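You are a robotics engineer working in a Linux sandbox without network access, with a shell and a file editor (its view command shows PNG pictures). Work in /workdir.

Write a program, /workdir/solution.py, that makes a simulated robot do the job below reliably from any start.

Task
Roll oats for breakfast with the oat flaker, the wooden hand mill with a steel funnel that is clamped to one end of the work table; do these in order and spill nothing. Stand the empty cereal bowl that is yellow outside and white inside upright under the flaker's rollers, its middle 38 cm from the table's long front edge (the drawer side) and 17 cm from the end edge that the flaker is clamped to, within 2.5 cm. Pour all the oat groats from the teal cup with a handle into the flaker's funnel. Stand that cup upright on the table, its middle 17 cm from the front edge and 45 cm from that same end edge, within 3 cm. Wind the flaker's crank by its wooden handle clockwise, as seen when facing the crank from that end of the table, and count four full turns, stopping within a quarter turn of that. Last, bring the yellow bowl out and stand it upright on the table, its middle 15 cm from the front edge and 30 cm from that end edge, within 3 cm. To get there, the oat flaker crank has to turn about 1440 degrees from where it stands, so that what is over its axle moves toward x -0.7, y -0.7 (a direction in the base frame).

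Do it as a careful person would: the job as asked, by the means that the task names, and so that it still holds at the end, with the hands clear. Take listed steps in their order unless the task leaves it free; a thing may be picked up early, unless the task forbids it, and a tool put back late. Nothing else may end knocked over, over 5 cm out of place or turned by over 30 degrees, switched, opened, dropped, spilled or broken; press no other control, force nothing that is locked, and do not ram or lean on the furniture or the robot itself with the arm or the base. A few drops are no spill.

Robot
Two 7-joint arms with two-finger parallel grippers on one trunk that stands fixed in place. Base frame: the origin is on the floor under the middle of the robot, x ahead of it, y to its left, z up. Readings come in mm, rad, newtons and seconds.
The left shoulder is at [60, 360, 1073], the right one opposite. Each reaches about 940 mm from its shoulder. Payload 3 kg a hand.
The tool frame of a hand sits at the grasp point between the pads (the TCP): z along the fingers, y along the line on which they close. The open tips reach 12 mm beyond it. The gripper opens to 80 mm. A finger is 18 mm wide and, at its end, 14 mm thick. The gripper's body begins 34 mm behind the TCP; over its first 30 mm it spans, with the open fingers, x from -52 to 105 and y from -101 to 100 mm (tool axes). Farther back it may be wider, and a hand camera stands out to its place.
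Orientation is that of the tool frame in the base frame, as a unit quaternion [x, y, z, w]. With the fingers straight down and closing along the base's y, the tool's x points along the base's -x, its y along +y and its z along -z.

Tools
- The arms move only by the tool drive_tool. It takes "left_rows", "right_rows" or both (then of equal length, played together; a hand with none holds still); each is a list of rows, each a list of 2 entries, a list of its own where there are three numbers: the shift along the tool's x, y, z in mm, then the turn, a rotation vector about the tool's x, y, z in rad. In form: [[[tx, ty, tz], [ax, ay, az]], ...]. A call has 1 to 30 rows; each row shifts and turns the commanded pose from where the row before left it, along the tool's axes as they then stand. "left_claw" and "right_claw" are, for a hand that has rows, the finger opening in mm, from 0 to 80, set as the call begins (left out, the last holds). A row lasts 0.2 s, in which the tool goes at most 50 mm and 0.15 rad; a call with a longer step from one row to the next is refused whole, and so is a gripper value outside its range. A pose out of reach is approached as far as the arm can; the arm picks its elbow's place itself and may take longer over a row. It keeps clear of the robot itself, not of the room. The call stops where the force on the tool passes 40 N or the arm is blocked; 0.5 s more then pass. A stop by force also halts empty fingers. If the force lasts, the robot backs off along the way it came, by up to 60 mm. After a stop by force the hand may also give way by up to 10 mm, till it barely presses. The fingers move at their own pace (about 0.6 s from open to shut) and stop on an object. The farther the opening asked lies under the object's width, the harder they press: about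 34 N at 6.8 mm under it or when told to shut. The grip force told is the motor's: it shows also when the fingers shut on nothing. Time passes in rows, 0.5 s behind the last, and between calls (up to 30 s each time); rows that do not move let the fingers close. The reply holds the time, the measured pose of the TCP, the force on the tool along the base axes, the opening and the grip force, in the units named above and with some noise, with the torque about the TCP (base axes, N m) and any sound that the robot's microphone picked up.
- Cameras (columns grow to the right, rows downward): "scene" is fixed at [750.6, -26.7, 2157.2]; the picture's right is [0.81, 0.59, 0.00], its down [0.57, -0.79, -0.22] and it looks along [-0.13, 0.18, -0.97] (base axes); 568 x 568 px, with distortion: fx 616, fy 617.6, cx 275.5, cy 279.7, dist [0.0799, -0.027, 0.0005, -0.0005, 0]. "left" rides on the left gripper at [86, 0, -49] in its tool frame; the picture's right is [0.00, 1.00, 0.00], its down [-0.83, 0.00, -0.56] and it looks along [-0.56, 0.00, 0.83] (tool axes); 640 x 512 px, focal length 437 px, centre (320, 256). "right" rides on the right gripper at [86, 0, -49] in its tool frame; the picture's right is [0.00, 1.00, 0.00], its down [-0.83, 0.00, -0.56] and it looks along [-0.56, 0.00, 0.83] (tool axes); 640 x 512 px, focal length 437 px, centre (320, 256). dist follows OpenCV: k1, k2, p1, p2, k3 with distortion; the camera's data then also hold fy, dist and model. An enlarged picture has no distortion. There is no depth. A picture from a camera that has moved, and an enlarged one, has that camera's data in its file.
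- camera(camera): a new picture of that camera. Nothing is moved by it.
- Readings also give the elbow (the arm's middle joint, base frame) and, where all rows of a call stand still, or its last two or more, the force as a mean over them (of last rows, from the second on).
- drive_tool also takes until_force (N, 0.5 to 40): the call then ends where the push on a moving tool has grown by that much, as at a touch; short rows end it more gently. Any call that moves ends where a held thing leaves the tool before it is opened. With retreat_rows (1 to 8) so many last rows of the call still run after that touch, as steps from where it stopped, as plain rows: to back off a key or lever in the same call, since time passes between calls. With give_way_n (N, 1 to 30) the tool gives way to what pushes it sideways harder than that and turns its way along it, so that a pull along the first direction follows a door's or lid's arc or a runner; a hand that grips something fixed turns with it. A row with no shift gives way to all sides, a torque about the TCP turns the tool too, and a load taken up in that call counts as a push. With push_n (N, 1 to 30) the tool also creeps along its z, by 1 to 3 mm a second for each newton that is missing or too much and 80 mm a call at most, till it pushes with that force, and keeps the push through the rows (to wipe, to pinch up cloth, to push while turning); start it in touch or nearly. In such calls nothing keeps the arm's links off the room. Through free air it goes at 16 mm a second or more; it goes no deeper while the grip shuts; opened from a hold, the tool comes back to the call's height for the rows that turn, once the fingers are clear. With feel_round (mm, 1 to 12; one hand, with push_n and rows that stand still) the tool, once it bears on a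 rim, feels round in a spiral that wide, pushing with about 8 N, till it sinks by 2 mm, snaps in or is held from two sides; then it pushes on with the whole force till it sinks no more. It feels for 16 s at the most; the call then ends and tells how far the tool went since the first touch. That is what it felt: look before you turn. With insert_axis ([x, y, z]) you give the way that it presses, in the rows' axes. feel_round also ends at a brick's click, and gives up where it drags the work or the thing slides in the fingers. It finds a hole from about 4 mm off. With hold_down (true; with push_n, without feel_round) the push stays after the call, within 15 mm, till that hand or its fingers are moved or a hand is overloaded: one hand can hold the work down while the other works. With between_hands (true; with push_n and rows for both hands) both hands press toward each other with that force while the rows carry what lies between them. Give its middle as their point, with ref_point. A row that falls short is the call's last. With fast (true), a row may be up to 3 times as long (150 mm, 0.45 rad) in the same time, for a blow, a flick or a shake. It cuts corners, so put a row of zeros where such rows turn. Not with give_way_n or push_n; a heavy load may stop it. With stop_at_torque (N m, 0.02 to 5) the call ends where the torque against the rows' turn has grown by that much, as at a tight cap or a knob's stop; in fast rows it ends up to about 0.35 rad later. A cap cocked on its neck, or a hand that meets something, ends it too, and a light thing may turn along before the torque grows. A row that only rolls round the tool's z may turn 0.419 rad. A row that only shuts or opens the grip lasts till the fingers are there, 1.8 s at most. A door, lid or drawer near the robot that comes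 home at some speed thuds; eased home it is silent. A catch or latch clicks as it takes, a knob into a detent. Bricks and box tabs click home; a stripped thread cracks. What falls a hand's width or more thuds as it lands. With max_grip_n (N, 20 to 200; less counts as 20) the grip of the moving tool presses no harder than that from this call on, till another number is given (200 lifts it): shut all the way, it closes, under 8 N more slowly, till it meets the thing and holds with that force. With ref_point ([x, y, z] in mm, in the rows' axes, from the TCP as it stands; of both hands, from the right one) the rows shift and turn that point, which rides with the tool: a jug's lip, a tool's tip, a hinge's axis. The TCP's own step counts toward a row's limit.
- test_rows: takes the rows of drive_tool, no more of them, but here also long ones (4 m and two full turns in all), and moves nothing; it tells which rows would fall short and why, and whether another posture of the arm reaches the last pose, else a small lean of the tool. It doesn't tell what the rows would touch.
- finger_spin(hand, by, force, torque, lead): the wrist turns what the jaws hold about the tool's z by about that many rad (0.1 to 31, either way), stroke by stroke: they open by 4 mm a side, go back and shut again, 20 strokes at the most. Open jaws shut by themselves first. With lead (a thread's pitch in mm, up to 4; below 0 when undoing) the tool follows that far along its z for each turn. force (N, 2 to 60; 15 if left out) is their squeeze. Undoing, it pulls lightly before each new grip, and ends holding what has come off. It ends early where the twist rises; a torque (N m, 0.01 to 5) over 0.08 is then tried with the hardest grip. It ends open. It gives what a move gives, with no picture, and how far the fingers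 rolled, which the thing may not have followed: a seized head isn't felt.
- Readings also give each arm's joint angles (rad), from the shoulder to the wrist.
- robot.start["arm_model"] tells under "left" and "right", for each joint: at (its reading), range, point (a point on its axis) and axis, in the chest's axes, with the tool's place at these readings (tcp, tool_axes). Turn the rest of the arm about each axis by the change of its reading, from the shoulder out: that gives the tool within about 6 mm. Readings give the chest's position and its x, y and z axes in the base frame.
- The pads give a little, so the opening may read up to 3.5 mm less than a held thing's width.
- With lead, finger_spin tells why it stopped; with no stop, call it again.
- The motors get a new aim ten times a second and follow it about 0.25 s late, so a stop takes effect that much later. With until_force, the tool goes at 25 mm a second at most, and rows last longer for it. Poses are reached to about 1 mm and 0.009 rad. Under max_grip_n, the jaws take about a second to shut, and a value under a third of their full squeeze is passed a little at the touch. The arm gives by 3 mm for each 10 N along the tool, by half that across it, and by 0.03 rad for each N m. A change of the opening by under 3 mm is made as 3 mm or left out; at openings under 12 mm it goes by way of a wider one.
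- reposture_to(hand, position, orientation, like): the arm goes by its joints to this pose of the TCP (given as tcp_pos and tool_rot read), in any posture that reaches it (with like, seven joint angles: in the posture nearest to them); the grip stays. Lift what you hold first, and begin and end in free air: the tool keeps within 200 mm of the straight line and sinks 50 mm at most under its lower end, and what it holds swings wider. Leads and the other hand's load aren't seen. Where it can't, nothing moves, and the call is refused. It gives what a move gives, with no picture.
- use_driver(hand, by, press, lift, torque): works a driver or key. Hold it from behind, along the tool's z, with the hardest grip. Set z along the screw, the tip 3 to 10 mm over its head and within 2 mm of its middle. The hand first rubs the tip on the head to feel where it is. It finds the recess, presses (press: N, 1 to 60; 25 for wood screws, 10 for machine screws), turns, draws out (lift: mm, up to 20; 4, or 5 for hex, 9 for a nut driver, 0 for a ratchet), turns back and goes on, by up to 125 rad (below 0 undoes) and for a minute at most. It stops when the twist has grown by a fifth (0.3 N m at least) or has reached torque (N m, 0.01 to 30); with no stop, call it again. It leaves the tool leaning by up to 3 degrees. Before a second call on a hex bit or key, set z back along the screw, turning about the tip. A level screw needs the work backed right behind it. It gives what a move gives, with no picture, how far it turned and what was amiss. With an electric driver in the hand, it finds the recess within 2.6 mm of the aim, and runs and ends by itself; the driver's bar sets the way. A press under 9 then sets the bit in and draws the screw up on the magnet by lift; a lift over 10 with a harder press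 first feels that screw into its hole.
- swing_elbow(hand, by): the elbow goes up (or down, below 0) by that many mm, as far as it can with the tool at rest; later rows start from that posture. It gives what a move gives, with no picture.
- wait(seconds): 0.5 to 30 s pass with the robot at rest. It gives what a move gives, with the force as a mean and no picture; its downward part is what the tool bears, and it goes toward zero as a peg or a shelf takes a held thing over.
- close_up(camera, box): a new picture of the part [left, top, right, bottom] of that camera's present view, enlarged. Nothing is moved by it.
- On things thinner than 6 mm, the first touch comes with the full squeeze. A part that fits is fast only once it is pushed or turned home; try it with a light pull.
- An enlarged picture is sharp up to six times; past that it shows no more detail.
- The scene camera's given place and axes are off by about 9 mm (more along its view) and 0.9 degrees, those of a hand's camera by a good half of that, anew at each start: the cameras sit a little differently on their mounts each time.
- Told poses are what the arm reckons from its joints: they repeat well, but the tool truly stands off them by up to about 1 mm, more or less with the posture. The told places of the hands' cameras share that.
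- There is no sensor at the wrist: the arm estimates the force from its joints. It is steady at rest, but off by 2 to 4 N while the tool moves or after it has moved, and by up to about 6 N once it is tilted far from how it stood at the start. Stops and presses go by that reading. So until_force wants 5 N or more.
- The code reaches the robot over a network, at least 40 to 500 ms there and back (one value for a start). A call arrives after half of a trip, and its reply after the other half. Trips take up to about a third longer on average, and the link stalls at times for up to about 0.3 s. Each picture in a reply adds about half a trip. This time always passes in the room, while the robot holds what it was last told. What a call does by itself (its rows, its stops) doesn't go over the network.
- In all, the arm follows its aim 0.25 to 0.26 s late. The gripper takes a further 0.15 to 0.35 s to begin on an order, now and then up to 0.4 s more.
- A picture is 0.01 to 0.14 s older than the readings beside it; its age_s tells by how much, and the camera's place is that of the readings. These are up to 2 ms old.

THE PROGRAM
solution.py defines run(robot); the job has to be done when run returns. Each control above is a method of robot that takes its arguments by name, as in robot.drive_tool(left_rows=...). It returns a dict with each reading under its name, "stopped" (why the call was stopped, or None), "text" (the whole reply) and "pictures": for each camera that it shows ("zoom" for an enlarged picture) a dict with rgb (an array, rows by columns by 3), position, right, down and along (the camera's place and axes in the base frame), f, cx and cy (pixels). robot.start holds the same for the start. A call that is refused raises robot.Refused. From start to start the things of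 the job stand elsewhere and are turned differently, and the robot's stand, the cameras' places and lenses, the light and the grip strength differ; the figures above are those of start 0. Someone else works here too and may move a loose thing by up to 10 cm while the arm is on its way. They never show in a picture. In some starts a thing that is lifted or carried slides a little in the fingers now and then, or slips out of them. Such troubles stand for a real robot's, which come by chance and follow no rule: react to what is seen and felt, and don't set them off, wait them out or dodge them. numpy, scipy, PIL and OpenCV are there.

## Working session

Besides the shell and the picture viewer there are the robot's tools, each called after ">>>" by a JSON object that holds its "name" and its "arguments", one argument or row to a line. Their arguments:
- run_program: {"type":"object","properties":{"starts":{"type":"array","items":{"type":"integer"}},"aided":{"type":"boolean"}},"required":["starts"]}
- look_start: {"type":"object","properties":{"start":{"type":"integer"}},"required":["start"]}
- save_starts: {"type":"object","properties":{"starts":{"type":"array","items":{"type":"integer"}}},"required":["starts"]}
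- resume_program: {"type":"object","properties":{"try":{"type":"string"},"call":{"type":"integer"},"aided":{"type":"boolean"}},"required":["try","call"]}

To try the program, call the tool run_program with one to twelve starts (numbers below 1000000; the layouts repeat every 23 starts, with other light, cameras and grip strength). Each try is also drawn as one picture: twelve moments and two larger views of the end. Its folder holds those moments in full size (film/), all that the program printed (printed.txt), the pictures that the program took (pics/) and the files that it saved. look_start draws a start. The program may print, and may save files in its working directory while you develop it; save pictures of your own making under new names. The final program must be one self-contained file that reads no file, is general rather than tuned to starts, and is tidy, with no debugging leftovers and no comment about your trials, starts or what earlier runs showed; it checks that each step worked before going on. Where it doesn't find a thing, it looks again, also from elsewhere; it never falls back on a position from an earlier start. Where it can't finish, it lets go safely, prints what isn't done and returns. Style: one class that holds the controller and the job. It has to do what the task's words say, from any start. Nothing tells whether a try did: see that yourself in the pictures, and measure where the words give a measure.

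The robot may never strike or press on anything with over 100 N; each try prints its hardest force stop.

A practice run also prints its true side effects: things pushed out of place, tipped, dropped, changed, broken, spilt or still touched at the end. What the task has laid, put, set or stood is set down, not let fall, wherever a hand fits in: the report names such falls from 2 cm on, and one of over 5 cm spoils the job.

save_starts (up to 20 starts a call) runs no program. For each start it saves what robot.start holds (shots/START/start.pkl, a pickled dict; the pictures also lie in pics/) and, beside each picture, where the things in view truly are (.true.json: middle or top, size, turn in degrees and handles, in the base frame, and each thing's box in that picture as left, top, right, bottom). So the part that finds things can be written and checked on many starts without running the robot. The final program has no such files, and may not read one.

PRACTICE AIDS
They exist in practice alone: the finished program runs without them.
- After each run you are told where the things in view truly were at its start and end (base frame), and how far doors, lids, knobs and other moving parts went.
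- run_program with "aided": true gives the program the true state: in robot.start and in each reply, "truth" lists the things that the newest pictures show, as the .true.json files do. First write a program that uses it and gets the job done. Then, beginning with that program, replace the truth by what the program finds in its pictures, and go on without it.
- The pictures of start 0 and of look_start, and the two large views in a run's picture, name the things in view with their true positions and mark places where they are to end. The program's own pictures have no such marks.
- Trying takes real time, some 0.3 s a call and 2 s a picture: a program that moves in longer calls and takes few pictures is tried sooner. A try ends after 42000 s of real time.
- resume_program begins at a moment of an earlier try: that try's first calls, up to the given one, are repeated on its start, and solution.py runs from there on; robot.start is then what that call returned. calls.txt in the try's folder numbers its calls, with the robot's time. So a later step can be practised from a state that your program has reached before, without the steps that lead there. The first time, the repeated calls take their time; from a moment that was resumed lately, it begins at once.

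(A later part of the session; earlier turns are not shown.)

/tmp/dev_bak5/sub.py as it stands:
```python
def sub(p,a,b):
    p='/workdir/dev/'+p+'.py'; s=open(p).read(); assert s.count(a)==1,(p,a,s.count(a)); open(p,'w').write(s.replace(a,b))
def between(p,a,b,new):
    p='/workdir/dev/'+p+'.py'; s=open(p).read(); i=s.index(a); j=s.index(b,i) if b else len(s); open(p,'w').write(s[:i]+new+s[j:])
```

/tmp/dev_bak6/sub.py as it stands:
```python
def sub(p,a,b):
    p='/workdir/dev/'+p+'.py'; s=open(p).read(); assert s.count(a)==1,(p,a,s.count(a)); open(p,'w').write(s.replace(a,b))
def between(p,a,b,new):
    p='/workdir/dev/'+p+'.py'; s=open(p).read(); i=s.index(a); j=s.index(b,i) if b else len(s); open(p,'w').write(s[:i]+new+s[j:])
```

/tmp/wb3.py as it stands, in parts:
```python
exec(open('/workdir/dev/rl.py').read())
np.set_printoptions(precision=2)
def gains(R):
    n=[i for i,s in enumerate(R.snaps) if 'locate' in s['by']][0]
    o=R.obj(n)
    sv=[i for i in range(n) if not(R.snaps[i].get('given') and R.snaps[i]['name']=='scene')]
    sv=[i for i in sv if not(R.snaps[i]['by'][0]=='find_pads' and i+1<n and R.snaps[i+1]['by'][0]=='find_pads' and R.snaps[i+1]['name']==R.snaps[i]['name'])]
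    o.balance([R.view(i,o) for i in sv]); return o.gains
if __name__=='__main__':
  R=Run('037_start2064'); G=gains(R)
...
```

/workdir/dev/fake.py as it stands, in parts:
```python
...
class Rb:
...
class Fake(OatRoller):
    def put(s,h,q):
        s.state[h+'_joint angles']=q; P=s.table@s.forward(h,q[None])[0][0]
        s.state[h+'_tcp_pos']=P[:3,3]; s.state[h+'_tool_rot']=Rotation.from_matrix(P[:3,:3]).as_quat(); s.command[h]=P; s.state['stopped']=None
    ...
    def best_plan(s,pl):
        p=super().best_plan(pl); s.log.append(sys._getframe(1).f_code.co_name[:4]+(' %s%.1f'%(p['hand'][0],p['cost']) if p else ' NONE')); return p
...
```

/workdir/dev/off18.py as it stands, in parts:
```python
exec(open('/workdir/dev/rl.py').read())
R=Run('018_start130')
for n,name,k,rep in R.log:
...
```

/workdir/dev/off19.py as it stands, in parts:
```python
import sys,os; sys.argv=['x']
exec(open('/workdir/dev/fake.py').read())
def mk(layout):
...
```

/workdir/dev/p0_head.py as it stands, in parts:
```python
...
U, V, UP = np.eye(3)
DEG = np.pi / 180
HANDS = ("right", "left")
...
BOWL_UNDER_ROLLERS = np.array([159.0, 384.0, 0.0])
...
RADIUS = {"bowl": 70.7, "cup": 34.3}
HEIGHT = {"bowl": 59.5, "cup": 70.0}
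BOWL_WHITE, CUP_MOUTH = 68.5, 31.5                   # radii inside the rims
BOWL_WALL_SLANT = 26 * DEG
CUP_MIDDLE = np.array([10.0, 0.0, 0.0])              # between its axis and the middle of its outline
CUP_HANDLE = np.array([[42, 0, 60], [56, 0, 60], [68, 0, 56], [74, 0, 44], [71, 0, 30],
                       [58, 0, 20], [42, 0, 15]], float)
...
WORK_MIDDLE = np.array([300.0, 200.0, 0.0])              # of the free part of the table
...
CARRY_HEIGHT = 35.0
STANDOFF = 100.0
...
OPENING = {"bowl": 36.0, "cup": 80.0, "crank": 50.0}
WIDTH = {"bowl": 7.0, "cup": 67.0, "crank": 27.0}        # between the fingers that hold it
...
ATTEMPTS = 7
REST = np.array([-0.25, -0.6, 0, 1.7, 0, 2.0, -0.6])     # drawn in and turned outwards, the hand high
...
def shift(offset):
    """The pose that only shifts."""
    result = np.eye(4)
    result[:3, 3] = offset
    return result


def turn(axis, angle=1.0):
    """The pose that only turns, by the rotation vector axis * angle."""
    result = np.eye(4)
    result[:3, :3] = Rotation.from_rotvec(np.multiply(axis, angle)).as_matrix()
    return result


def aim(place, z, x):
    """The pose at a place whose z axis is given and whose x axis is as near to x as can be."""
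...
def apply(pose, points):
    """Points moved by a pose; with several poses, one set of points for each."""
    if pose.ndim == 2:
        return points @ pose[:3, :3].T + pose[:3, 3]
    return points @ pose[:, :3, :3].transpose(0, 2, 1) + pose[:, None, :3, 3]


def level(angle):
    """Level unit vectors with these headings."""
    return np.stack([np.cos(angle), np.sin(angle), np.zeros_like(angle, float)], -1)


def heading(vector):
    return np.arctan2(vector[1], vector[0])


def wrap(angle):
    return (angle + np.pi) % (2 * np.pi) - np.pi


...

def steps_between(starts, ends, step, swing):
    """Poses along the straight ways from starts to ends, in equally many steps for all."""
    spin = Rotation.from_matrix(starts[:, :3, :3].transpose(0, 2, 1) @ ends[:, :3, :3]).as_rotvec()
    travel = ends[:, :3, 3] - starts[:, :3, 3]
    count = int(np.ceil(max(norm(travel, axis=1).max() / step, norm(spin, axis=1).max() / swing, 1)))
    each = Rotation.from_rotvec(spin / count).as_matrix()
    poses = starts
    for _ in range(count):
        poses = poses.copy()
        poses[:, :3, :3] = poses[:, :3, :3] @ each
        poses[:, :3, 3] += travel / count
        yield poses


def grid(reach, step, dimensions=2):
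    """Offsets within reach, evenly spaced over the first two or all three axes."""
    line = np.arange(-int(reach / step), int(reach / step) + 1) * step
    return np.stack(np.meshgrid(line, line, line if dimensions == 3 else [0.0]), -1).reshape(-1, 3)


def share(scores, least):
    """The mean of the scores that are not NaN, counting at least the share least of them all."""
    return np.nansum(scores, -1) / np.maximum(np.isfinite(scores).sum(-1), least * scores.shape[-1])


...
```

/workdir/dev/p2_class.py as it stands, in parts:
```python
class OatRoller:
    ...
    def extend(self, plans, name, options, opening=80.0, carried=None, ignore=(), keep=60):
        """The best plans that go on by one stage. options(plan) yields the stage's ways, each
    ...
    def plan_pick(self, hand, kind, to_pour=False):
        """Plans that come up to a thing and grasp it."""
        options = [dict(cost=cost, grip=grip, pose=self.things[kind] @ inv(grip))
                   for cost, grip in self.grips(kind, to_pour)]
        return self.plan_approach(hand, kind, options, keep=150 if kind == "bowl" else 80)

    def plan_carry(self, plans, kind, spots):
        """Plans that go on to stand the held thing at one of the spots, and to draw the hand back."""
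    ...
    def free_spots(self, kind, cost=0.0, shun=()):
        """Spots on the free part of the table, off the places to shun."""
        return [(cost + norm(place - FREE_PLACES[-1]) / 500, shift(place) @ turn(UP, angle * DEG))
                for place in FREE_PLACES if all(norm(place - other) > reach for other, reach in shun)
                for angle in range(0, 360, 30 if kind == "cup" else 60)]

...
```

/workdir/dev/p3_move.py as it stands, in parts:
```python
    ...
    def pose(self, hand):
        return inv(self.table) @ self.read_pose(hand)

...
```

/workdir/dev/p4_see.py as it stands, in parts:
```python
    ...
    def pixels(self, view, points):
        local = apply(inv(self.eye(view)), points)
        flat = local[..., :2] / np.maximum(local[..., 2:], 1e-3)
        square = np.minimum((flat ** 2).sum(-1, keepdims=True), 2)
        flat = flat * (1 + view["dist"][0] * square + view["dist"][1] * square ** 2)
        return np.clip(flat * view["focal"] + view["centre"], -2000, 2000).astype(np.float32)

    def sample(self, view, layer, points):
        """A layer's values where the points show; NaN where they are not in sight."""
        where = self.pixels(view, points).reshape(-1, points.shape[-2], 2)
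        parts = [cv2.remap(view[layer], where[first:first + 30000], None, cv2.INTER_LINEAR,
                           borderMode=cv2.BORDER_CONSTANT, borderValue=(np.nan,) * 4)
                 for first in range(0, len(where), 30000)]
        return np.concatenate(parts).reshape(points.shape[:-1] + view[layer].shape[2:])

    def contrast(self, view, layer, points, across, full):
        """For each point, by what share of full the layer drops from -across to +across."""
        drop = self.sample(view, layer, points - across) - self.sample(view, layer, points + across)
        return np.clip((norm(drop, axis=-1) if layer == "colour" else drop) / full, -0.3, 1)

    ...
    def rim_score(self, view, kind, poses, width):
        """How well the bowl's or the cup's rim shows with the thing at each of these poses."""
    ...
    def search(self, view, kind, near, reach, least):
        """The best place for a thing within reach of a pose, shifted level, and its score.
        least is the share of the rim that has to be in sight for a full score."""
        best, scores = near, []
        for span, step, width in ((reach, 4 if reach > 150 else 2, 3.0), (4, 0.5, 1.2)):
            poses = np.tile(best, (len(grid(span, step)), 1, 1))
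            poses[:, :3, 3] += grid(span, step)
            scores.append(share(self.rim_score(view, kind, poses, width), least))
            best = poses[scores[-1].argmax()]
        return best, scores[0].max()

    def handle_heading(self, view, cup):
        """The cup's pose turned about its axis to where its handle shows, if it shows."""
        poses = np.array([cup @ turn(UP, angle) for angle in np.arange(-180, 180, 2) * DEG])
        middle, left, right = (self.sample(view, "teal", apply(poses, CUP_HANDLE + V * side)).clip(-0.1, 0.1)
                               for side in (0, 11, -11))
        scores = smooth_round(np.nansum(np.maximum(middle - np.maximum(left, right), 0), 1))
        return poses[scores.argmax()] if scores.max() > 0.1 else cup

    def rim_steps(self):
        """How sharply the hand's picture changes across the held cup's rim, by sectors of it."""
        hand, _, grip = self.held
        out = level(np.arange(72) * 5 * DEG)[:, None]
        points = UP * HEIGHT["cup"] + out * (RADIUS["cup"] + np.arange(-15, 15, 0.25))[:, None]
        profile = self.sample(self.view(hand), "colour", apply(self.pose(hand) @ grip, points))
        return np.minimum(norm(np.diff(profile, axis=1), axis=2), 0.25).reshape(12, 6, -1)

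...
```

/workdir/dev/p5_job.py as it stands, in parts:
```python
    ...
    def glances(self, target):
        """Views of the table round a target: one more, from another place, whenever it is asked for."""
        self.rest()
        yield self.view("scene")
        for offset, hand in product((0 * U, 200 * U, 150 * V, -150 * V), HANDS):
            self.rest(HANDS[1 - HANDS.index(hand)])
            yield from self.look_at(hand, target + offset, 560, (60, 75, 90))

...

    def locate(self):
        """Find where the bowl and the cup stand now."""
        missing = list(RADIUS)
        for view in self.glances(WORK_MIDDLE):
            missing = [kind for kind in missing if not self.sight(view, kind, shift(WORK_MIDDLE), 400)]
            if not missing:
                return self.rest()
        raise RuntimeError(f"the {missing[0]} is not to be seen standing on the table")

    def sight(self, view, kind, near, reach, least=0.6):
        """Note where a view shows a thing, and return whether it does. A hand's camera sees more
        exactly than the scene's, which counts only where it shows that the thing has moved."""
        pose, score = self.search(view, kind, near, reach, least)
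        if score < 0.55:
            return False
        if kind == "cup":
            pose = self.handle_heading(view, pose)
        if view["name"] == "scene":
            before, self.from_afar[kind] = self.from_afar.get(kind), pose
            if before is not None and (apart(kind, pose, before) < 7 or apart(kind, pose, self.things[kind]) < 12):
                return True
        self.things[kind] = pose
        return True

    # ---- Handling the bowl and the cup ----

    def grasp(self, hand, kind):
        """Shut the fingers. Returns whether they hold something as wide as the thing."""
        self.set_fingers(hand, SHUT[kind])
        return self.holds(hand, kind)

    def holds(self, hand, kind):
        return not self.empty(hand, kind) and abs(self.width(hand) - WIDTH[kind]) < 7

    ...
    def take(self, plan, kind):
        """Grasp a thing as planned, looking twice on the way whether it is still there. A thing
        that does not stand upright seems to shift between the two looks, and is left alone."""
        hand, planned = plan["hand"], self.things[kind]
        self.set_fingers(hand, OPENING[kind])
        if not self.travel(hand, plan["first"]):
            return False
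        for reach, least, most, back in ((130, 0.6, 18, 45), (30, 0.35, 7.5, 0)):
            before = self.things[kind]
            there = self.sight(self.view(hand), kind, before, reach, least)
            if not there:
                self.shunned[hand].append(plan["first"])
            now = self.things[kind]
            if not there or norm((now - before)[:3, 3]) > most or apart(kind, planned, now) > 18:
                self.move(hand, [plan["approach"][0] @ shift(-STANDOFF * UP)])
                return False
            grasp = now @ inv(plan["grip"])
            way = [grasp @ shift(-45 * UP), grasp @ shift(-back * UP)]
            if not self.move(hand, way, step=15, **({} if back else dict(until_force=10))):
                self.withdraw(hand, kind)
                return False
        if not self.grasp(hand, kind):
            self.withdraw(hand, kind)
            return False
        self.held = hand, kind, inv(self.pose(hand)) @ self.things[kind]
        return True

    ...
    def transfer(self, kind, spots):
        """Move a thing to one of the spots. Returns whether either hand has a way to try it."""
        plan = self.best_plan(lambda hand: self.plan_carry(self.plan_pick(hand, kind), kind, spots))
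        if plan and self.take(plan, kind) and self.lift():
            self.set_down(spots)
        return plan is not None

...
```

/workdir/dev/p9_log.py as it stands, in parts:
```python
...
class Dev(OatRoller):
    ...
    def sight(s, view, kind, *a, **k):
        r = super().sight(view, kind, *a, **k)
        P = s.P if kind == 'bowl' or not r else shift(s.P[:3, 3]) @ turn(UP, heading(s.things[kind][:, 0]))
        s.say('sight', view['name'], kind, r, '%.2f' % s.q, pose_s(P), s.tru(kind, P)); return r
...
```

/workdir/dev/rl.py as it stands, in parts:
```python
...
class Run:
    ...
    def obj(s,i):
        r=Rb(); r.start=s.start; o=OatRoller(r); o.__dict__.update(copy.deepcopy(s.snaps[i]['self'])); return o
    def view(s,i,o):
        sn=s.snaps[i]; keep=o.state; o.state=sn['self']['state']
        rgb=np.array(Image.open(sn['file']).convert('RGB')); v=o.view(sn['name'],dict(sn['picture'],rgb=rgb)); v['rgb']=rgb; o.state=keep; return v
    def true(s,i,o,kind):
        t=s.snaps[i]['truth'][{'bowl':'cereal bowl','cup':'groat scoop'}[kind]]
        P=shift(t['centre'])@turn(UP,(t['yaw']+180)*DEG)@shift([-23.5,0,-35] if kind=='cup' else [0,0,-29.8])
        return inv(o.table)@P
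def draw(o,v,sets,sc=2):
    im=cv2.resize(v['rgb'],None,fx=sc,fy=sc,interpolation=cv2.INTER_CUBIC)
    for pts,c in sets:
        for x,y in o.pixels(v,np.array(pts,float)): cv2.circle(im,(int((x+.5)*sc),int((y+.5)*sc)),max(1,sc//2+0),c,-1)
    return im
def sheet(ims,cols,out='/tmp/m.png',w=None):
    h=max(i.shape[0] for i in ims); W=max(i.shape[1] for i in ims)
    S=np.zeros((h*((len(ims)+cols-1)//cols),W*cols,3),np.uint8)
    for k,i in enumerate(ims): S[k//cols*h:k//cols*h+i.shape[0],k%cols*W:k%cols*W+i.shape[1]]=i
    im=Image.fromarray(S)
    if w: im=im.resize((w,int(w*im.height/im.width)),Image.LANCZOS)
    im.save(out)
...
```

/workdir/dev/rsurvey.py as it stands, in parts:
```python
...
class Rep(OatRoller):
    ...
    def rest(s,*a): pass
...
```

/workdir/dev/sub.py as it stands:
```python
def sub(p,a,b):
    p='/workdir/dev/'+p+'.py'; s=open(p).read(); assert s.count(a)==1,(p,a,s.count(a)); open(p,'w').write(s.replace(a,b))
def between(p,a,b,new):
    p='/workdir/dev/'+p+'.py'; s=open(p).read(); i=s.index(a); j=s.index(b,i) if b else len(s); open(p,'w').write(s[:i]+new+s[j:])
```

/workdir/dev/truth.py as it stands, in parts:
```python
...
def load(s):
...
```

View /tmp/m.png

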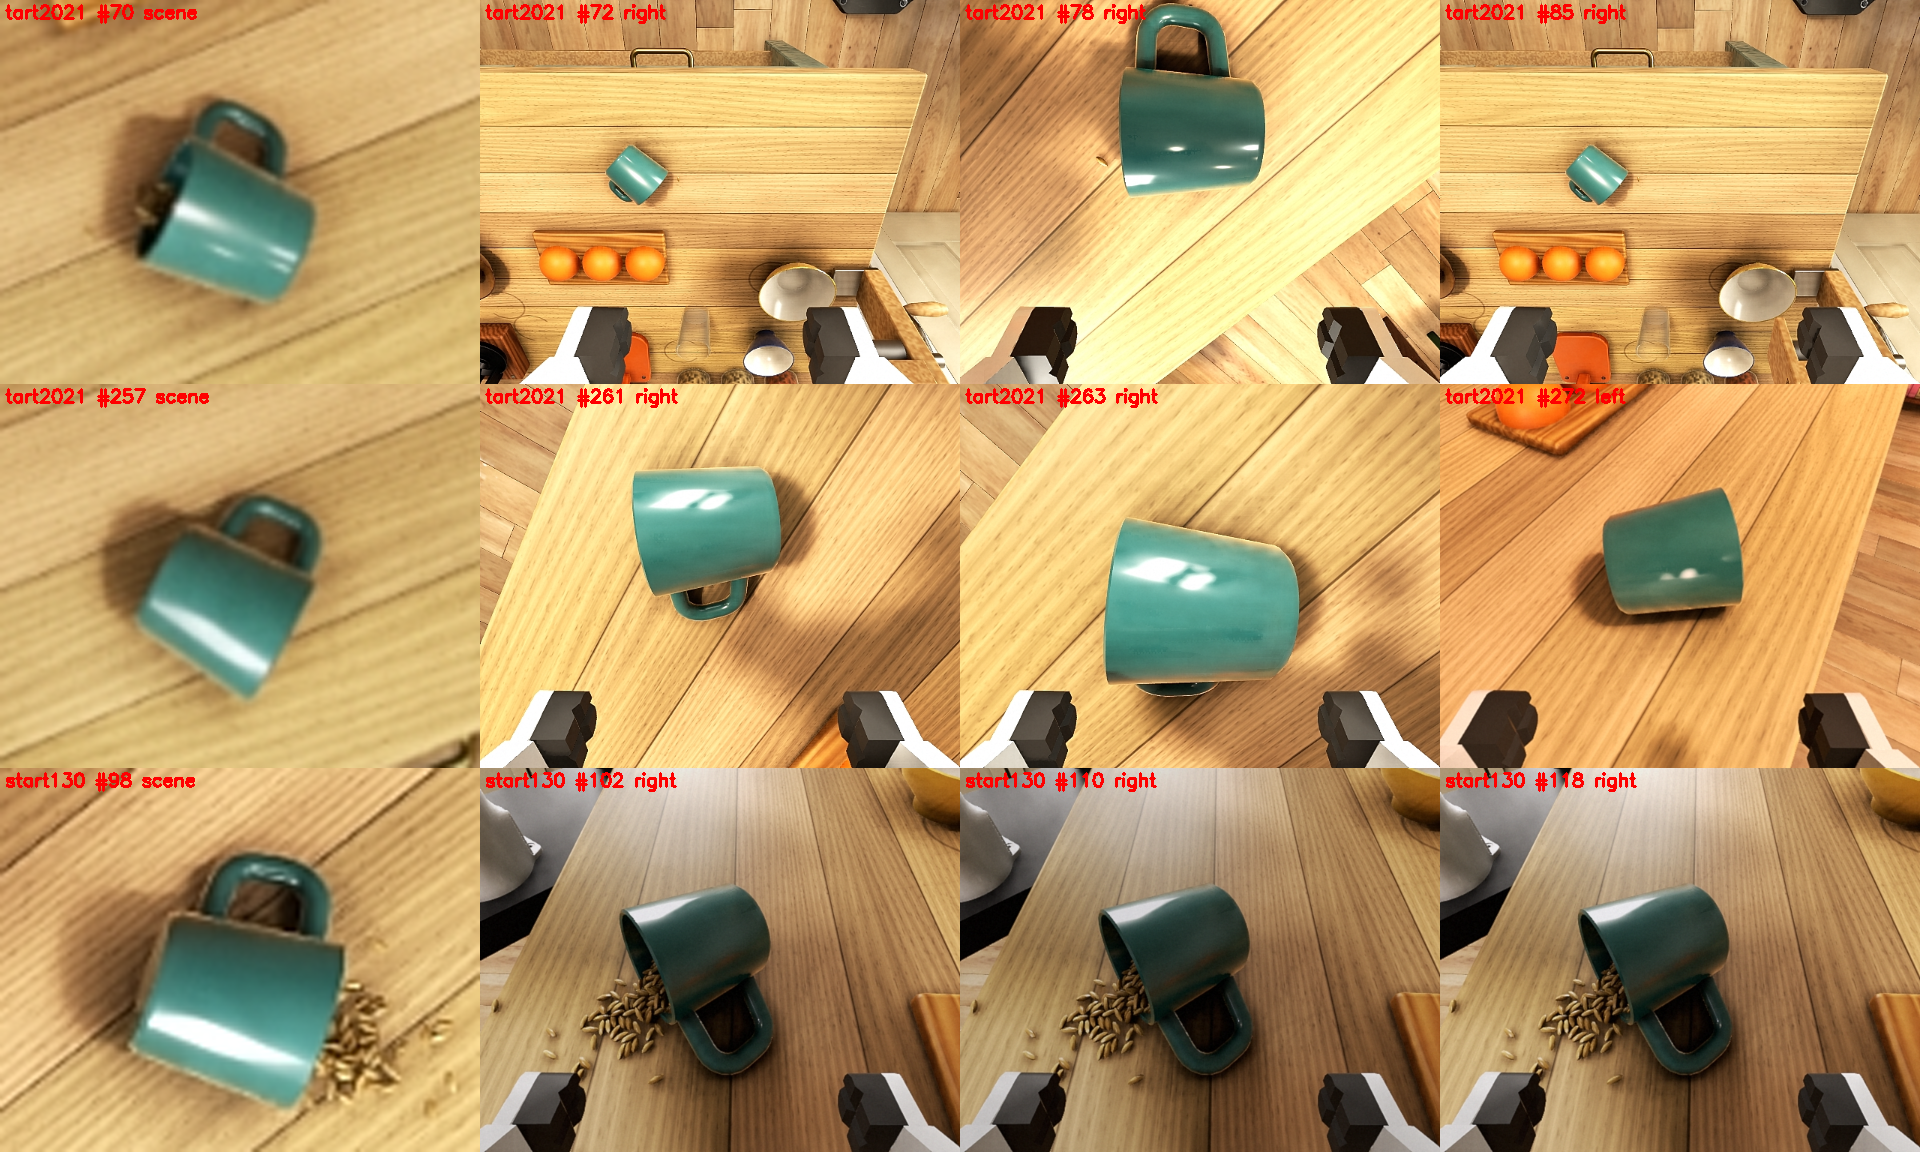

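```bash
cd /workdir; cp -r dev /tmp/dev_bak7; cat > /tmp/e.py <<'E'
exec(open('dev/sub.py').read())
sub('p0_head','''BOWL_WALL_SLANT = 26 * DEG
''','''BOWL_WALL_SLANT, CUP_WALL_SLANT = 26 * DEG, 5 * DEG
''')
sub('p0_head','''def steps_between(starts''','''def lying(place, facing, side):
    """The pose of the cup on its side, its mouth facing one way and its handle resting to one side."""
    return (shift(place + UP * 31.3) @ turn(UP, facing) @ turn(V, 90 * DEG - CUP_WALL_SLANT)
            @ turn(UP, side * 71 * DEG) @ shift(-UP * HEIGHT["cup"] / 2))


def stands(pose):
    return pose[2, 2] > 0.7


def steps_between(starts''')
sub('p4_see','''    def rim_steps(self):
''','''    def cup_outline(self, view, cup):
        """The cup's outline as it shows from the side, with its handle's: points, and the way out."""
        eye = apply(inv(cup), self.eye(view)[:3, 3])
        top = HEIGHT["cup"]
        wall = [(heading(eye) + side * np.pi / 2, z, level(heading(eye) + side * np.pi / 2))
                for side in (-1, 1) for z in np.linspace(6, top - 6, 8)]
        ends = [(heading(eye) + np.pi * ((eye[2] - z) * out > 0) + around, z, out * UP)
                for z, out in ((0, -1), (top, 1)) for around in np.linspace(-1, 1, 7)]
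        edges = [(level(angle) * (RADIUS["cup"] - (top - z) * np.tan(CUP_WALL_SLANT)) + UP * z, out)
                 for angle, z, out in wall + ends]
        for point in CUP_HANDLE[1:-1]:
            out = (point - CUP_HANDLE.mean(0)) / norm(point - CUP_HANDLE.mean(0))
            edges.append((point + 6 * out, out))
        points, across = np.transpose(edges, (1, 0, 2))
        return apply(cup, points), across @ cup[:3, :3].T

    def find_fallen(self, view):
        """The pose in which a cup on its side fits the view's most teal patch best, and its score."""
        places = WORK_MIDDLE + grid(400, 10)
        teal = self.sample(view, "teal", places[:, None] + grid(20, 10) + UP * RADIUS["cup"])
        best = places[np.nan_to_num(teal, nan=-1).mean(1).argmax()], 0.0, 1
        for reach, step, width, turns in ((30, 3, 3.0, np.arange(-180, 180, 8)), (4, 1, 1.5, np.arange(-8, 9))):
            place, facing, _ = best
            offsets, found = grid(reach, step), []
            for angle, side in product(facing + turns * DEG, (1, -1)):
                points, across = self.cup_outline(view, lying(place, angle, side))
                scores = share(self.contrast(view, "teal", offsets[:, None] + points, across * width, 0.35), 0.9)
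                found.append((scores.max(), (place + offsets[scores.argmax()], angle, side)))
            score, best = max(found, key=lambda entry: entry[0])
        return lying(*best), score

    def rim_steps(self):
''')
E
python /tmp/e.py; cat > /tmp/l2.py <<'E'
exec(open('/workdir/dev/rl.py').read())
exec(open('/tmp/wb3.py').read().split("if __name__")[0])
ims=[]
for d,n0 in(('038_start2021',66),('037_start2021',253),('018_start130',95)):
    R=Run(d); k=0; G=gains(R) if d[:3]!='018' else None
    for i,s in enumerate(R.snaps):
        t=s['truth'].get('groat scoop')
        if s['n']>n0 and t and t['tilt']>60 and k<4 and s['file']:
            if s['name']=='scene' and k: continue
            o=R.obj(i)
            if G: o.gains=G
            v=R.view(i,o); c=apply(inv(o.table),np.array(t['centre'],float))
            t0=time.process_time(); P,q=o.find_fallen(v); dt=time.process_time()-t0
            print(d,s['n'],s['name'],'%.2f'%q,apply(P,np.array([23.5,0,35]))-c,'mouth %.0f'%(heading(P[:,2])/DEG),'handle %.0f'%(heading(P[:,0])/DEG),'true %.0f'%(wrap((t['yaw']+225)*DEG)/DEG),'%.1fs'%dt)
            pts,_=o.cup_outline(v,P); x,y=o.pixels(v,c[None])[0].astype(int)
            if s['name']=='scene':
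                im=draw(o,v,[],4)
                for a,b in o.pixels(v,pts): cv2.circle(im,(int((a+.5)*4),int((b+.5)*4)),2,(255,0,0),-1)
                im=im[(y-48)*4:(y+48)*4,(x-60)*4:(x+60)*4].copy()
            else:
                im=v['rgb'].copy()
                for a,b in o.pixels(v,pts): cv2.circle(im,(int(a+.5),int(b+.5)),2,(255,0,0),-1)
                im=cv2.resize(im,(480,384))
            cv2.putText(im,f"{d[-8:]} #{s['n']} {s['name']} {q:.2f}",(5,18),0,.6,(255,0,0),2); ims.append(im); k+=1
    while len(ims)%4: ims.append(ims[0]*0)
sheet(ims,4)
E
OMP_NUM_THREADS=1 python /tmp/l2.py
```

```text
038_start2021 70 scene 0.22 [-2.73  3.47 -1.61] mouth 135 handle 47 true 48 0.3s
038_start2021 72 right 0.45 [ 0.99  3.73 -1.61] mouth 136 handle 48 true 48 0.3s
038_start2021 78 right 0.42 [ 0.99  1.73 -1.61] mouth 136 handle 48 true 48 0.3s
038_start2021 85 right 0.45 [ 0.99  3.73 -1.61] mouth 136 handle 48 true 48 0.3s
037_start2021 257 scene 0.25 [-2.29  2.69 -1.68] mouth -53 handle 35 true 35 0.3s
037_start2021 261 right 0.53 [ 1.71 -0.31 -1.68] mouth -53 handle 35 true 35 0.3s
037_start2021 263 right 0.52 [ 2.48  2.   -1.68] mouth -52 handle 36 true 35 0.3s
037_start2021 272 left 0.44 [ 4.71  3.69 -1.68] mouth -53 handle 35 true 35 0.3s
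018_start130 98 scene 0.30 [-0.18  0.33 -0.77] mouth -54 handle 34 true 33 0.3s
018_start130 102 right 0.31 [-1.75  0.68 -0.77] mouth -56 handle 32 true 33 0.3s
018_start130 110 right 0.31 [-1.75  0.68 -0.77] mouth -56 handle 32 true 33 0.3s
018_start130 118 right 0.30 [-1.75  0.68 -0.77] mouth -56 handle 32 true 33 0.3s
```

View /tmp/m.png

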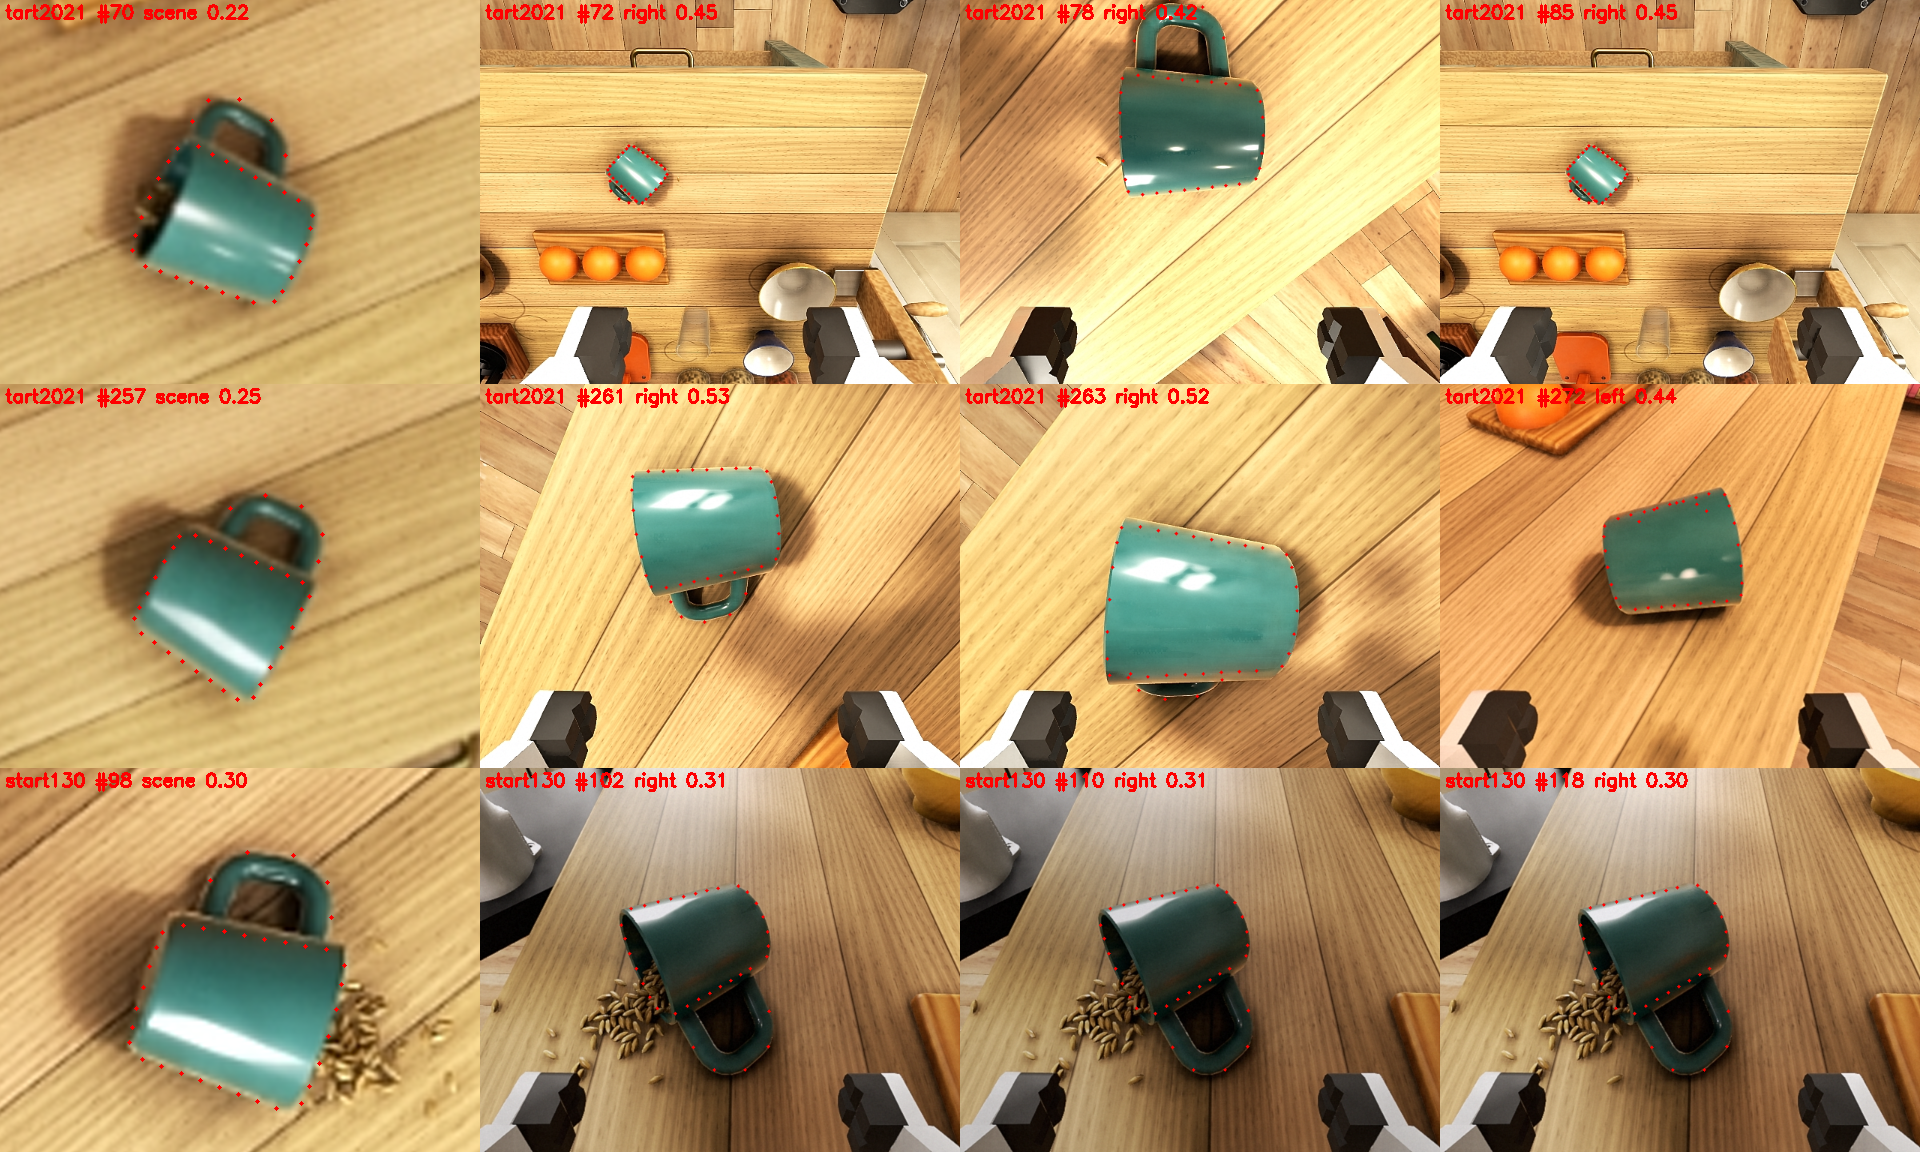

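```bash
cd /workdir; cat > /tmp/l3.py <<'E'
exec(open('/workdir/dev/rl.py').read())
exec(open('/tmp/wb3.py').read().split("if __name__")[0])
np.set_printoptions(precision=2)
rows=[]
for d in sorted(glob.glob('/workdir/runs/03[78]_*'))+['/workdir/runs/018_start130']+sorted(glob.glob('/workdir/runs/02[12]_*')):
    try: R=Run(d); G=gains(R)
    except Exception as e: print(d,'skip',repr(e)[:60]); continue
    last=None
    for i,s in enumerate(R.snaps):
        t=s['truth'].get('groat scoop')
        if 'locate' not in s['by'] or not t or not s['file']: continue
        key=(s['name'],tuple(t['centre']))
        if key==last: continue
        last=key
        o=R.obj(i); o.gains=G; v=R.view(i,o)
        P,q=o.find_fallen(v); pts,ac=o.cup_outline(v,P)
        Pu,qu=o.search(v,'cup',shift(WORK_MIDDLE),400,0.6)
        sc=[share(o.contrast(v,'teal',pts,ac*w,f),.9) for w,f in((3,.22),(4,.22),(4,.15),(5,.2))]
        c=o.contrast(v,'teal',pts,ac*4,.15)
        rows.append((d[14:],s['n'],s['name'],t['tilt'],qu,*sc,np.nanpercentile(c[:30],20)))
pickle.dump(rows,open('/tmp/l3.pkl','wb'))
A=np.array([r[3:] for r in rows]); up=A[:,0]<10
for r in rows:
    if r[3]>10: print(r[:4],np.array(r[4:]))
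print(up.sum(),'upright: min rim',np.sort(A[up,1])[:6]); print('max',A[up,2:].max(0),'p95',np.percentile(A[up,2:],95,axis=0),'median',np.median(A[up,2:],0))
print('max of fallen-rim',(A[up,2:]-A[up,1:2]).max(0))
E
OMP_NUM_THREADS=1 python /tmp/l3.py
```

```text
('037_start2021', 257, 'scene', 85) [0.56 0.72 0.85 0.99 0.96 1.  ]
('038_start2021', 70, 'scene', 85) [0.53 0.63 0.77 0.88 0.87 0.9 ]
('038_start2021', 72, 'right', 85) [0.56 0.88 0.93 0.96 0.95 1.  ]
('038_start2021', 83, 'scene', 85) [0.53 0.64 0.76 0.88 0.87 0.91]
('038_start2021', 85, 'right', 85) [0.57 0.88 0.92 0.95 0.94 1.  ]
('038_start2021', 96, 'scene', 85) [0.53 0.63 0.76 0.88 0.86 0.91]
('038_start2021', 98, 'right', 85) [0.57 0.89 0.92 0.95 0.94 1.  ]
('038_start2021', 109, 'scene', 85) [0.53 0.63 0.76 0.88 0.86 0.91]
('038_start2021', 111, 'right', 85) [0.56 0.88 0.93 0.96 0.94 1.  ]
('038_start2021', 122, 'scene', 85) [0.54 0.64 0.76 0.88 0.86 0.92]
('038_start2021', 124, 'right', 85) [0.57 0.89 0.93 0.96 0.95 1.  ]
('038_start2021', 137, 'scene', 85) [0.54 0.64 0.77 0.88 0.86 0.9 ]
('038_start2021', 139, 'right', 85) [0.56 0.88 0.92 0.95 0.94 1.  ]
('018_start130', 98, 'scene', 85) [0.58 0.78 0.9  0.99 0.97 1.  ]
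136 upright: min rim [0.7  0.76 0.78 0.81 0.81 0.82]
max [0.53 0.6  0.69 0.68 0.61] p95 [0.51 0.59 0.67 0.66 0.54] median [0.24 0.27 0.33 0.3  0.03]
max of fallen-rim [-0.43 -0.37 -0.28 -0.3  -0.39]
```

```bash
cd /workdir; cat > /tmp/e.py <<'E'
exec(open('dev/sub.py').read())
between('p4_see','''    def find_fallen(self, view):''','''    def rim_steps(self):''','''    def find_fallen(self, view):
        """The pose in which a cup on its side best fits the view's most teal patch, and its score."""
        def fit(pose, offsets, width, full):
            points, across = self.cup_outline(view, pose)
            return share(self.contrast(view, "teal", offsets[:, None] + points, across * width, full), 0.9)

        places = WORK_MIDDLE + grid(400, 10)
        teal = self.sample(view, "teal", places[:, None] + grid(20, 10) + UP * RADIUS["cup"])
        best = places[np.nan_to_num(teal, nan=-1).mean(1).argmax()], 0.0, 1
        for offsets, turns, width in ((grid(30, 3), range(0, 360, 8), 3.0), (grid(4, 1), range(-8, 9), 1.5)):
            (place, facing, _), found = best, []
            for angle, side in product(facing + np.array(turns) * DEG, (1, -1)):
                scores = fit(lying(place, angle, side), offsets, width, 0.35)
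                found.append((scores.max(), (place + offsets[scores.argmax()], angle, side)))
            best = max(found, key=lambda entry: entry[0])[1]
        return lying(*best), fit(lying(*best), np.zeros((1, 3)), 4.0, 0.15)[0]

''')
sub('p4_see','''            scores.append(share(self.rim_score(view, kind, poses, width), least))
''','''            on_table = poses[:, :2, 3].min(1) > 0
            scores.append(share(self.rim_score(view, kind, poses, width), least) * on_table)
''')
between('p5_job','''    def locate(self):''','''        if view["name"] == "scene":
            before, self''','''    def locate(self):
        """Find where the bowl and the cup stand now. A cup that has fallen over is stood up again."""
        for attempt in range(ATTEMPTS):
            self.find_things()
            if stands(self.things["cup"]):
                return
            if not attempt:
                print("The cup has fallen over, and groats may have been spilt.")
            if not self.transfer("cup", self.free_spots("cup")):
                break
        raise RuntimeError("the cup could not be stood up again")

    def find_things(self):
        missing = list(RADIUS)
        for view in self.glances(WORK_MIDDLE):
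            missing = [kind for kind in missing
                       if not self.sight(view, kind, shift(WORK_MIDDLE), 400, may_lie=kind == "cup")]
            if not missing:
                return self.rest()
        raise RuntimeError(f"the {missing[0]} is not to be seen on the table")

    def sight(self, view, kind, near, reach, least=0.6, may_lie=False):
        """Note where a view shows a thing, and return whether it does. A hand's camera sees more
        exactly than the scene's, which counts only where it shows that the thing has moved."""
        pose, score = self.search(view, kind, near, reach, least)
        fallen, fit = self.find_fallen(view) if may_lie else (None, 0)
        if fit > max(score, 0.72):
            pose = fallen
        elif score < 0.55:
            return False
        if kind == "cup" and stands(pose):
            pose = self.handle_heading(view, pose)
''')
sub('p5_job','''        """Grasp a thing as planned, looking twice on the way whether it is still there. A thing
        that does not stand upright seems to shift between the two looks, and is left alone."""''','''        """Grasp a thing as planned, if two looks on the way agree that it is still there."""''')
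sub('p9_log',"P = s.P if kind == 'bowl' or not r else shift","P = s.things[kind] if r and not stands(s.things[kind]) else s.P if kind == 'bowl' or not r else shift")
E
python /tmp/e.py; sed -n 50,90p dev/fake.py
```

```text
    rng=np.random.default_rng(seed); d,t=TR.load(seed%23); r=Rb(); r.start=d; o=Fake(r); o.rng=rng
    o.table=shift(t['corner'])@turn(UP,-45*DEG); Ti=inv(o.table)
    o.true={'bowl':shift(apply(Ti,t['bowl'])),'cup':shift(apply(Ti,t['cup']))@turn(UP,90*DEG)}
    if seed>=1000:   # another layout's stand
        o.table=shift(TR.load(int(rng.integers(23)))[1]['corner'])@turn(UP,-45*DEG)
    if seed>=23:     # moved by someone
        for kind in o.true:
            for k in range(100):
                P=shift(level(rng.uniform(0,7))*rng.uniform(30,100))@o.true[kind]; u,v=P[:2,3]; r_=RADIUS[kind]
                if min(u,v)>r_*.7 and norm((P-o.true['cup' if kind=='bowl' else 'bowl'])[:2,3])>125 and (v<270-r_ or u<395-r_) and v<400 and norm(P[:2,3]-[60,400])>130:
                    o.true[kind]=P; break
    head=f"{seed} stand {apply(o.table,FLAKER_SEAT)[:2].round()} bowl {o.true['bowl'][:2,3].round()} cup {o.true['cup'][:2,3].round()}"
    t0=time.time(); import io,contextlib; f=io.StringIO()
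    with contextlib.redirect_stdout(f): o.run()
    print(head,'%.0fs'%(time.time()-t0),f.getvalue().strip()[:70].replace(': the oats are rolled, and the cup and the bowl stand at their pla',''),'|',', '.join(o.log),flush=True)
if __name__=='__main__':
    for s in map(int,sys.argv[1:]): run1(s)
```

```bash
cd /workdir; cat > /tmp/l4.py <<'E'
__name__='x'
exec(open('/workdir/dev/fake.py').read())
import collections
C=collections.Counter()
for seed in range(int(sys.argv[1]),int(sys.argv[2])):
    rng=np.random.default_rng(seed); d,t=TR.load(seed%23); r=Rb(); r.start=d; o=Fake(r); o.rng=rng; o.log=[]
    o.table=shift(t['corner'])@turn(UP,-45*DEG)
    for h in HANDS: o.put(h,REST.copy())
    place=np.array([rng.uniform(120,520),rng.uniform(70,230),0]); f=rng.uniform(-180,180); side=rng.choice([-1,1])
    o.things={'bowl':shift(BOWL_UNDER_ROLLERS),'cup':lying(place,f*DEG,side)}
    t0=time.time()
    picks={h:o.plan_pick(h,'cup') for h in HANDS}
    p=o.best_plan(lambda h:o.plan_carry(picks[h],'cup',o.free_spots('cup')))
    desc=p and (p['hand'],round(float(p['cost']),1),'slope %.0f'%(np.arcsin(-p['grip'][2,2])/DEG),'flip' if p['grip'][0,2]<0 else '')
    C[bool(p)]+=1
    print(seed,apply(o.table,place)[:2].round(),'mouth(base) %.0f'%(wrap((f-45)*DEG)/DEG),side,[len(x) for x in picks.values()],desc,'%.0fs'%(time.time()-t0),flush=True)
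print(C)
E
OMP_NUM_THREADS=1 python /tmp/l4.py 0 40
```

```text
0 [ 755. -128.] mouth(base) 150 -1 [4, 4] None 1s
1 [ 620. -122.] mouth(base) -173 1 [5, 4] None 1s
2 [ 547. -125.] mouth(base) 68 -1 [2, 4] ('left', 3.1, 'slope 30', '') 1s
3 [ 419. -153.] mouth(base) 63 1 [1, 0] None 0s
4 [ 904. -364.] mouth(base) 126 1 [0, 0] None 0s
5 [ 687. -292.] mouth(base) -39 1 [3, 0] ('right', 5.9, 'slope 30', '') 1s
6 [ 700. -269.] mouth(base) -92 1 [4, 0] ('right', 3.2, 'slope 30', '') 1s
7 [ 646. -160.] mouth(base) 54 1 [0, 0] None 0s
8 [572. -65.] mouth(base) -110 1 [3, 1] None 0s
9 [ 646. -298.] mouth(base) -8 1 [3, 0] None 0s
10 [ 874. -402.] mouth(base) 73 1 [0, 0] None 0s
11 [ 532. -135.] mouth(base) -8 1 [3, 0] None 0s
12 [687. -48.] mouth(base) -157 -1 [4, 3] None 1s
13 [ 709. -232.] mouth(base) 67 1 [0, 0] None 0s
14 [ 785. -138.] mouth(base) 28 -1 [0, 0] None 0s
15 [ 585. -259.] mouth(base) -101 -1 [4, 0] ('right', 3.9, 'slope 30', '') 1s
16 [ 648. -126.] mouth(base) 169 1 [3, 3] None 1s
17 [ 625. -305.] mouth(base) -24 1 [3, 0] None 0s
18 [703. -46.] mouth(base) -124 -1 [3, 0] None 0s
19 [732. -99.] mouth(base) -126 1 [5, 3] None 1s
20 [640. -41.] mouth(base) 179 -1 [3, 3] None 1s
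21 [ 728. -237.] mouth(base) 31 -1 [0, 0] None 0s
22 [ 565. -237.] mouth(base) 167 -1 [4, 3] ('right', 3.9, 'slope 30', '') 1s
23 [ 814. -102.] mouth(base) -179 1 [4, 3] None 0s
24 [ 507. -132.] mouth(base) -18 -1 [3, 2] ('right', 3.1, 'slope 30', '') 1s
25 [ 484. -130.] mouth(base) -147 1 [9, 2] ('left', 4.7, 'slope 45', '') 2s
26 [ 533. -268.] mouth(base) 159 -1 [5, 3] ('right', 4.7, 'slope 30', '') 2s
27 [ 813. -317.] mouth(base) 179 1 [5, 0] None 0s
28 [ 709. -296.] mouth(base) 51 1 [0, 0] None 0s
29 [ 580. -112.] mouth(base) -38 1 [3, 0] ('right', 4.5, 'slope 30', '') 1s
30 [ 483. -103.] mouth(base) 168 1 [4, 3] ('right', 3.2, 'slope 30', '') 1s
31 [ 631. -332.] mouth(base) 17 -1 [3, 0] ('right', 4.9, 'slope 30', '') 1s
32 [478. -65.] mouth(base) -89 -1 [6, 0] None 1s
33 [ 770. -217.] mouth(base) 102 -1 [2, 0] ('right', 3.4, 'slope 30', '') 1s
34 [539. -58.] mouth(base) -138 -1 [6, 3] None 1s
35 [ 656. -128.] mouth(base) 112 -1 [1, 5] ('right', 3.7, 'slope 30', '') 0s
36 [464. -90.] mouth(base) 97 1 [0, 0] None 0s
37 [783. -68.] mouth(base) 160 1 [3, 5] None 0s
38 [ 462. -265.] mouth(base) 34 -1 [3, 0] None 0s
39 [642. -95.] mouth(base) -176 -1 [3, 3] None 1s
Counter({False: 27, True: 13})
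```

```bash
cd /workdir; cat > /tmp/l5.py <<'E'
__name__='x'
exec(open('/workdir/dev/fake.py').read())
import collections
SL,OFF,ROUTE=eval(sys.argv[3])
class F(Fake):
    @staticmethod
    def grips(kind,to_pour=False):
        for off, slope in product(OFF, SL):
            along = np.cos(slope * DEG) * level(off * DEG) - np.sin(slope * DEG) * UP
            depth, short = np.interp(slope, (45, 75), (15, 23)), np.interp(slope, (35, 75), (7, 4))
            grasp = aim(UP * (HEIGHT["cup"] - depth) - along * short, along, UP)
            yield 2, inv(grasp)
            if slope>40: yield 2.3, inv(grasp@turn(UP,np.pi))
    def plan_carry(self, plans, kind, spots):
        if not ROUTE: return super().plan_carry(plans,kind,spots)
        def ways(plan):
            start, tool = plan["pose"] @ plan["grip"], inv(plan["grip"])
            for cost, spot in spots:
                way=[shift(UP*35)@start, shift(UP * CARRY_HEIGHT) @ spot, spot]
                yield cost, [pose @ tool for pose in way], dict(spot=spot)
        plans = self.extend(plans, "carry", ways, WIDTH[kind], kind)
        return self.extend(plans, "retreat", lambda plan: [(0, [plan["pose"] @ shift(-STANDOFF * UP)], {})], OPENING[kind], ignore=(kind,))
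C=collections.Counter(); fails=[]
for seed in range(int(sys.argv[1]),int(sys.argv[2])):
    rng=np.random.default_rng(seed); d,t=TR.load(seed%23); r=Rb(); r.start=d; o=F(r); o.rng=rng; o.log=[]
    o.table=shift(t['corner'])@turn(UP,-45*DEG)
    for h in HANDS: o.put(h,REST.copy())
    place=np.array([rng.uniform(120,520),rng.uniform(70,230),0]); f=rng.uniform(-180,180); side=rng.choice([-1,1])
    o.things={'bowl':shift(BOWL_UNDER_ROLLERS),'cup':lying(place,f*DEG,side)}
    picks={h:o.plan_pick(h,'cup') for h in HANDS}
    p=o.best_plan(lambda h:o.plan_carry(picks[h],'cup',o.free_spots('cup')))
    C[p and ('%.0f'%(np.arcsin(-p['grip'][2,2])/DEG),'flip' if p['grip'][0,2]<0 else '')]+=1
    if not p: fails.append((seed,'%.0f'%(wrap((f-45)*DEG)/DEG),int(side),sum(len(x) for x in picks.values())))
print(sys.argv[3],dict(C)); print('   ',fails)
E
export OMP_NUM_THREADS=1
(python /tmp/l5.py 0 50 "(30,45,60,75),(54,-54),1"; python /tmp/l5.py 0 50 "(15,25,35,45,55,65),(54,-54),0") > /tmp/o1.txt & (python /tmp/l5.py 0 50 "(15,25,35,45,55,65),(54,-54),1"; python /tmp/l5.py 0 50 "(15,25,35,45,55,65),(54,-54,60,-60),1") > /tmp/o2.txt; wait; cat /tmp/o1.txt /tmp/o2.txt
```

```text
(30,45,60,75),(54,-54),1 {('30', ''): 38, ('60', 'flip'): 3, None: 8, ('45', 'flip'): 1}
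    [(7, '54', 1, 0), (10, '73', 1, 0), (13, '67', 1, 0), (14, '28', -1, 0), (21, '31', -1, 0), (28, '51', 1, 0), (36, '97', 1, 0), (45, '50', 1, 0)]
(15,25,35,45,55,65),(54,-54),0 {('55', 'flip'): 4, ('65', 'flip'): 2, ('25', ''): 9, None: 24, ('45', 'flip'): 2, ('35', ''): 3, ('15', ''): 6}
    [(3, '63', 1, 5), (4, '126', 1, 8), (7, '54', 1, 1), (8, '-110', 1, 36), (9, '-8', 1, 9), (10, '73', 1, 0), (12, '-157', -1, 34), (13, '67', 1, 0), (14, '28', -1, 0), (18, '-124', -1, 23), (19, '-126', 1, 42), (21, '31', -1, 0), (23, '-179', 1, 41), (27, '179', 1, 23), (28, '51', 1, 0), (32, '-89', -1, 27), (34, '-138', -1, 40), (37, '160', 1, 40), (39, '-176', -1, 32), (41, '-180', -1, 26), (44, '-79', -1, 22), (45, '50', 1, 1), (46, '-127', -1, 35), (47, '-58', -1, 7)]
(15,25,35,45,55,65),(54,-54),1 {('25', ''): 28, ('15', ''): 9, ('65', 'flip'): 1, ('35', ''): 7, None: 5}
    [(10, '73', 1, 0), (13, '67', 1, 0), (14, '28', -1, 0), (21, '31', -1, 0), (28, '51', 1, 0)]
(15,25,35,45,55,65),(54,-54,60,-60),1 {('25', ''): 31, ('15', ''): 8, ('55', 'flip'): 1, ('35', ''): 5, None: 5}
    [(10, '73', 1, 0), (13, '67', 1, 0), (14, '28', -1, 0), (21, '31', -1, 0), (28, '51', 1, 0)]
```

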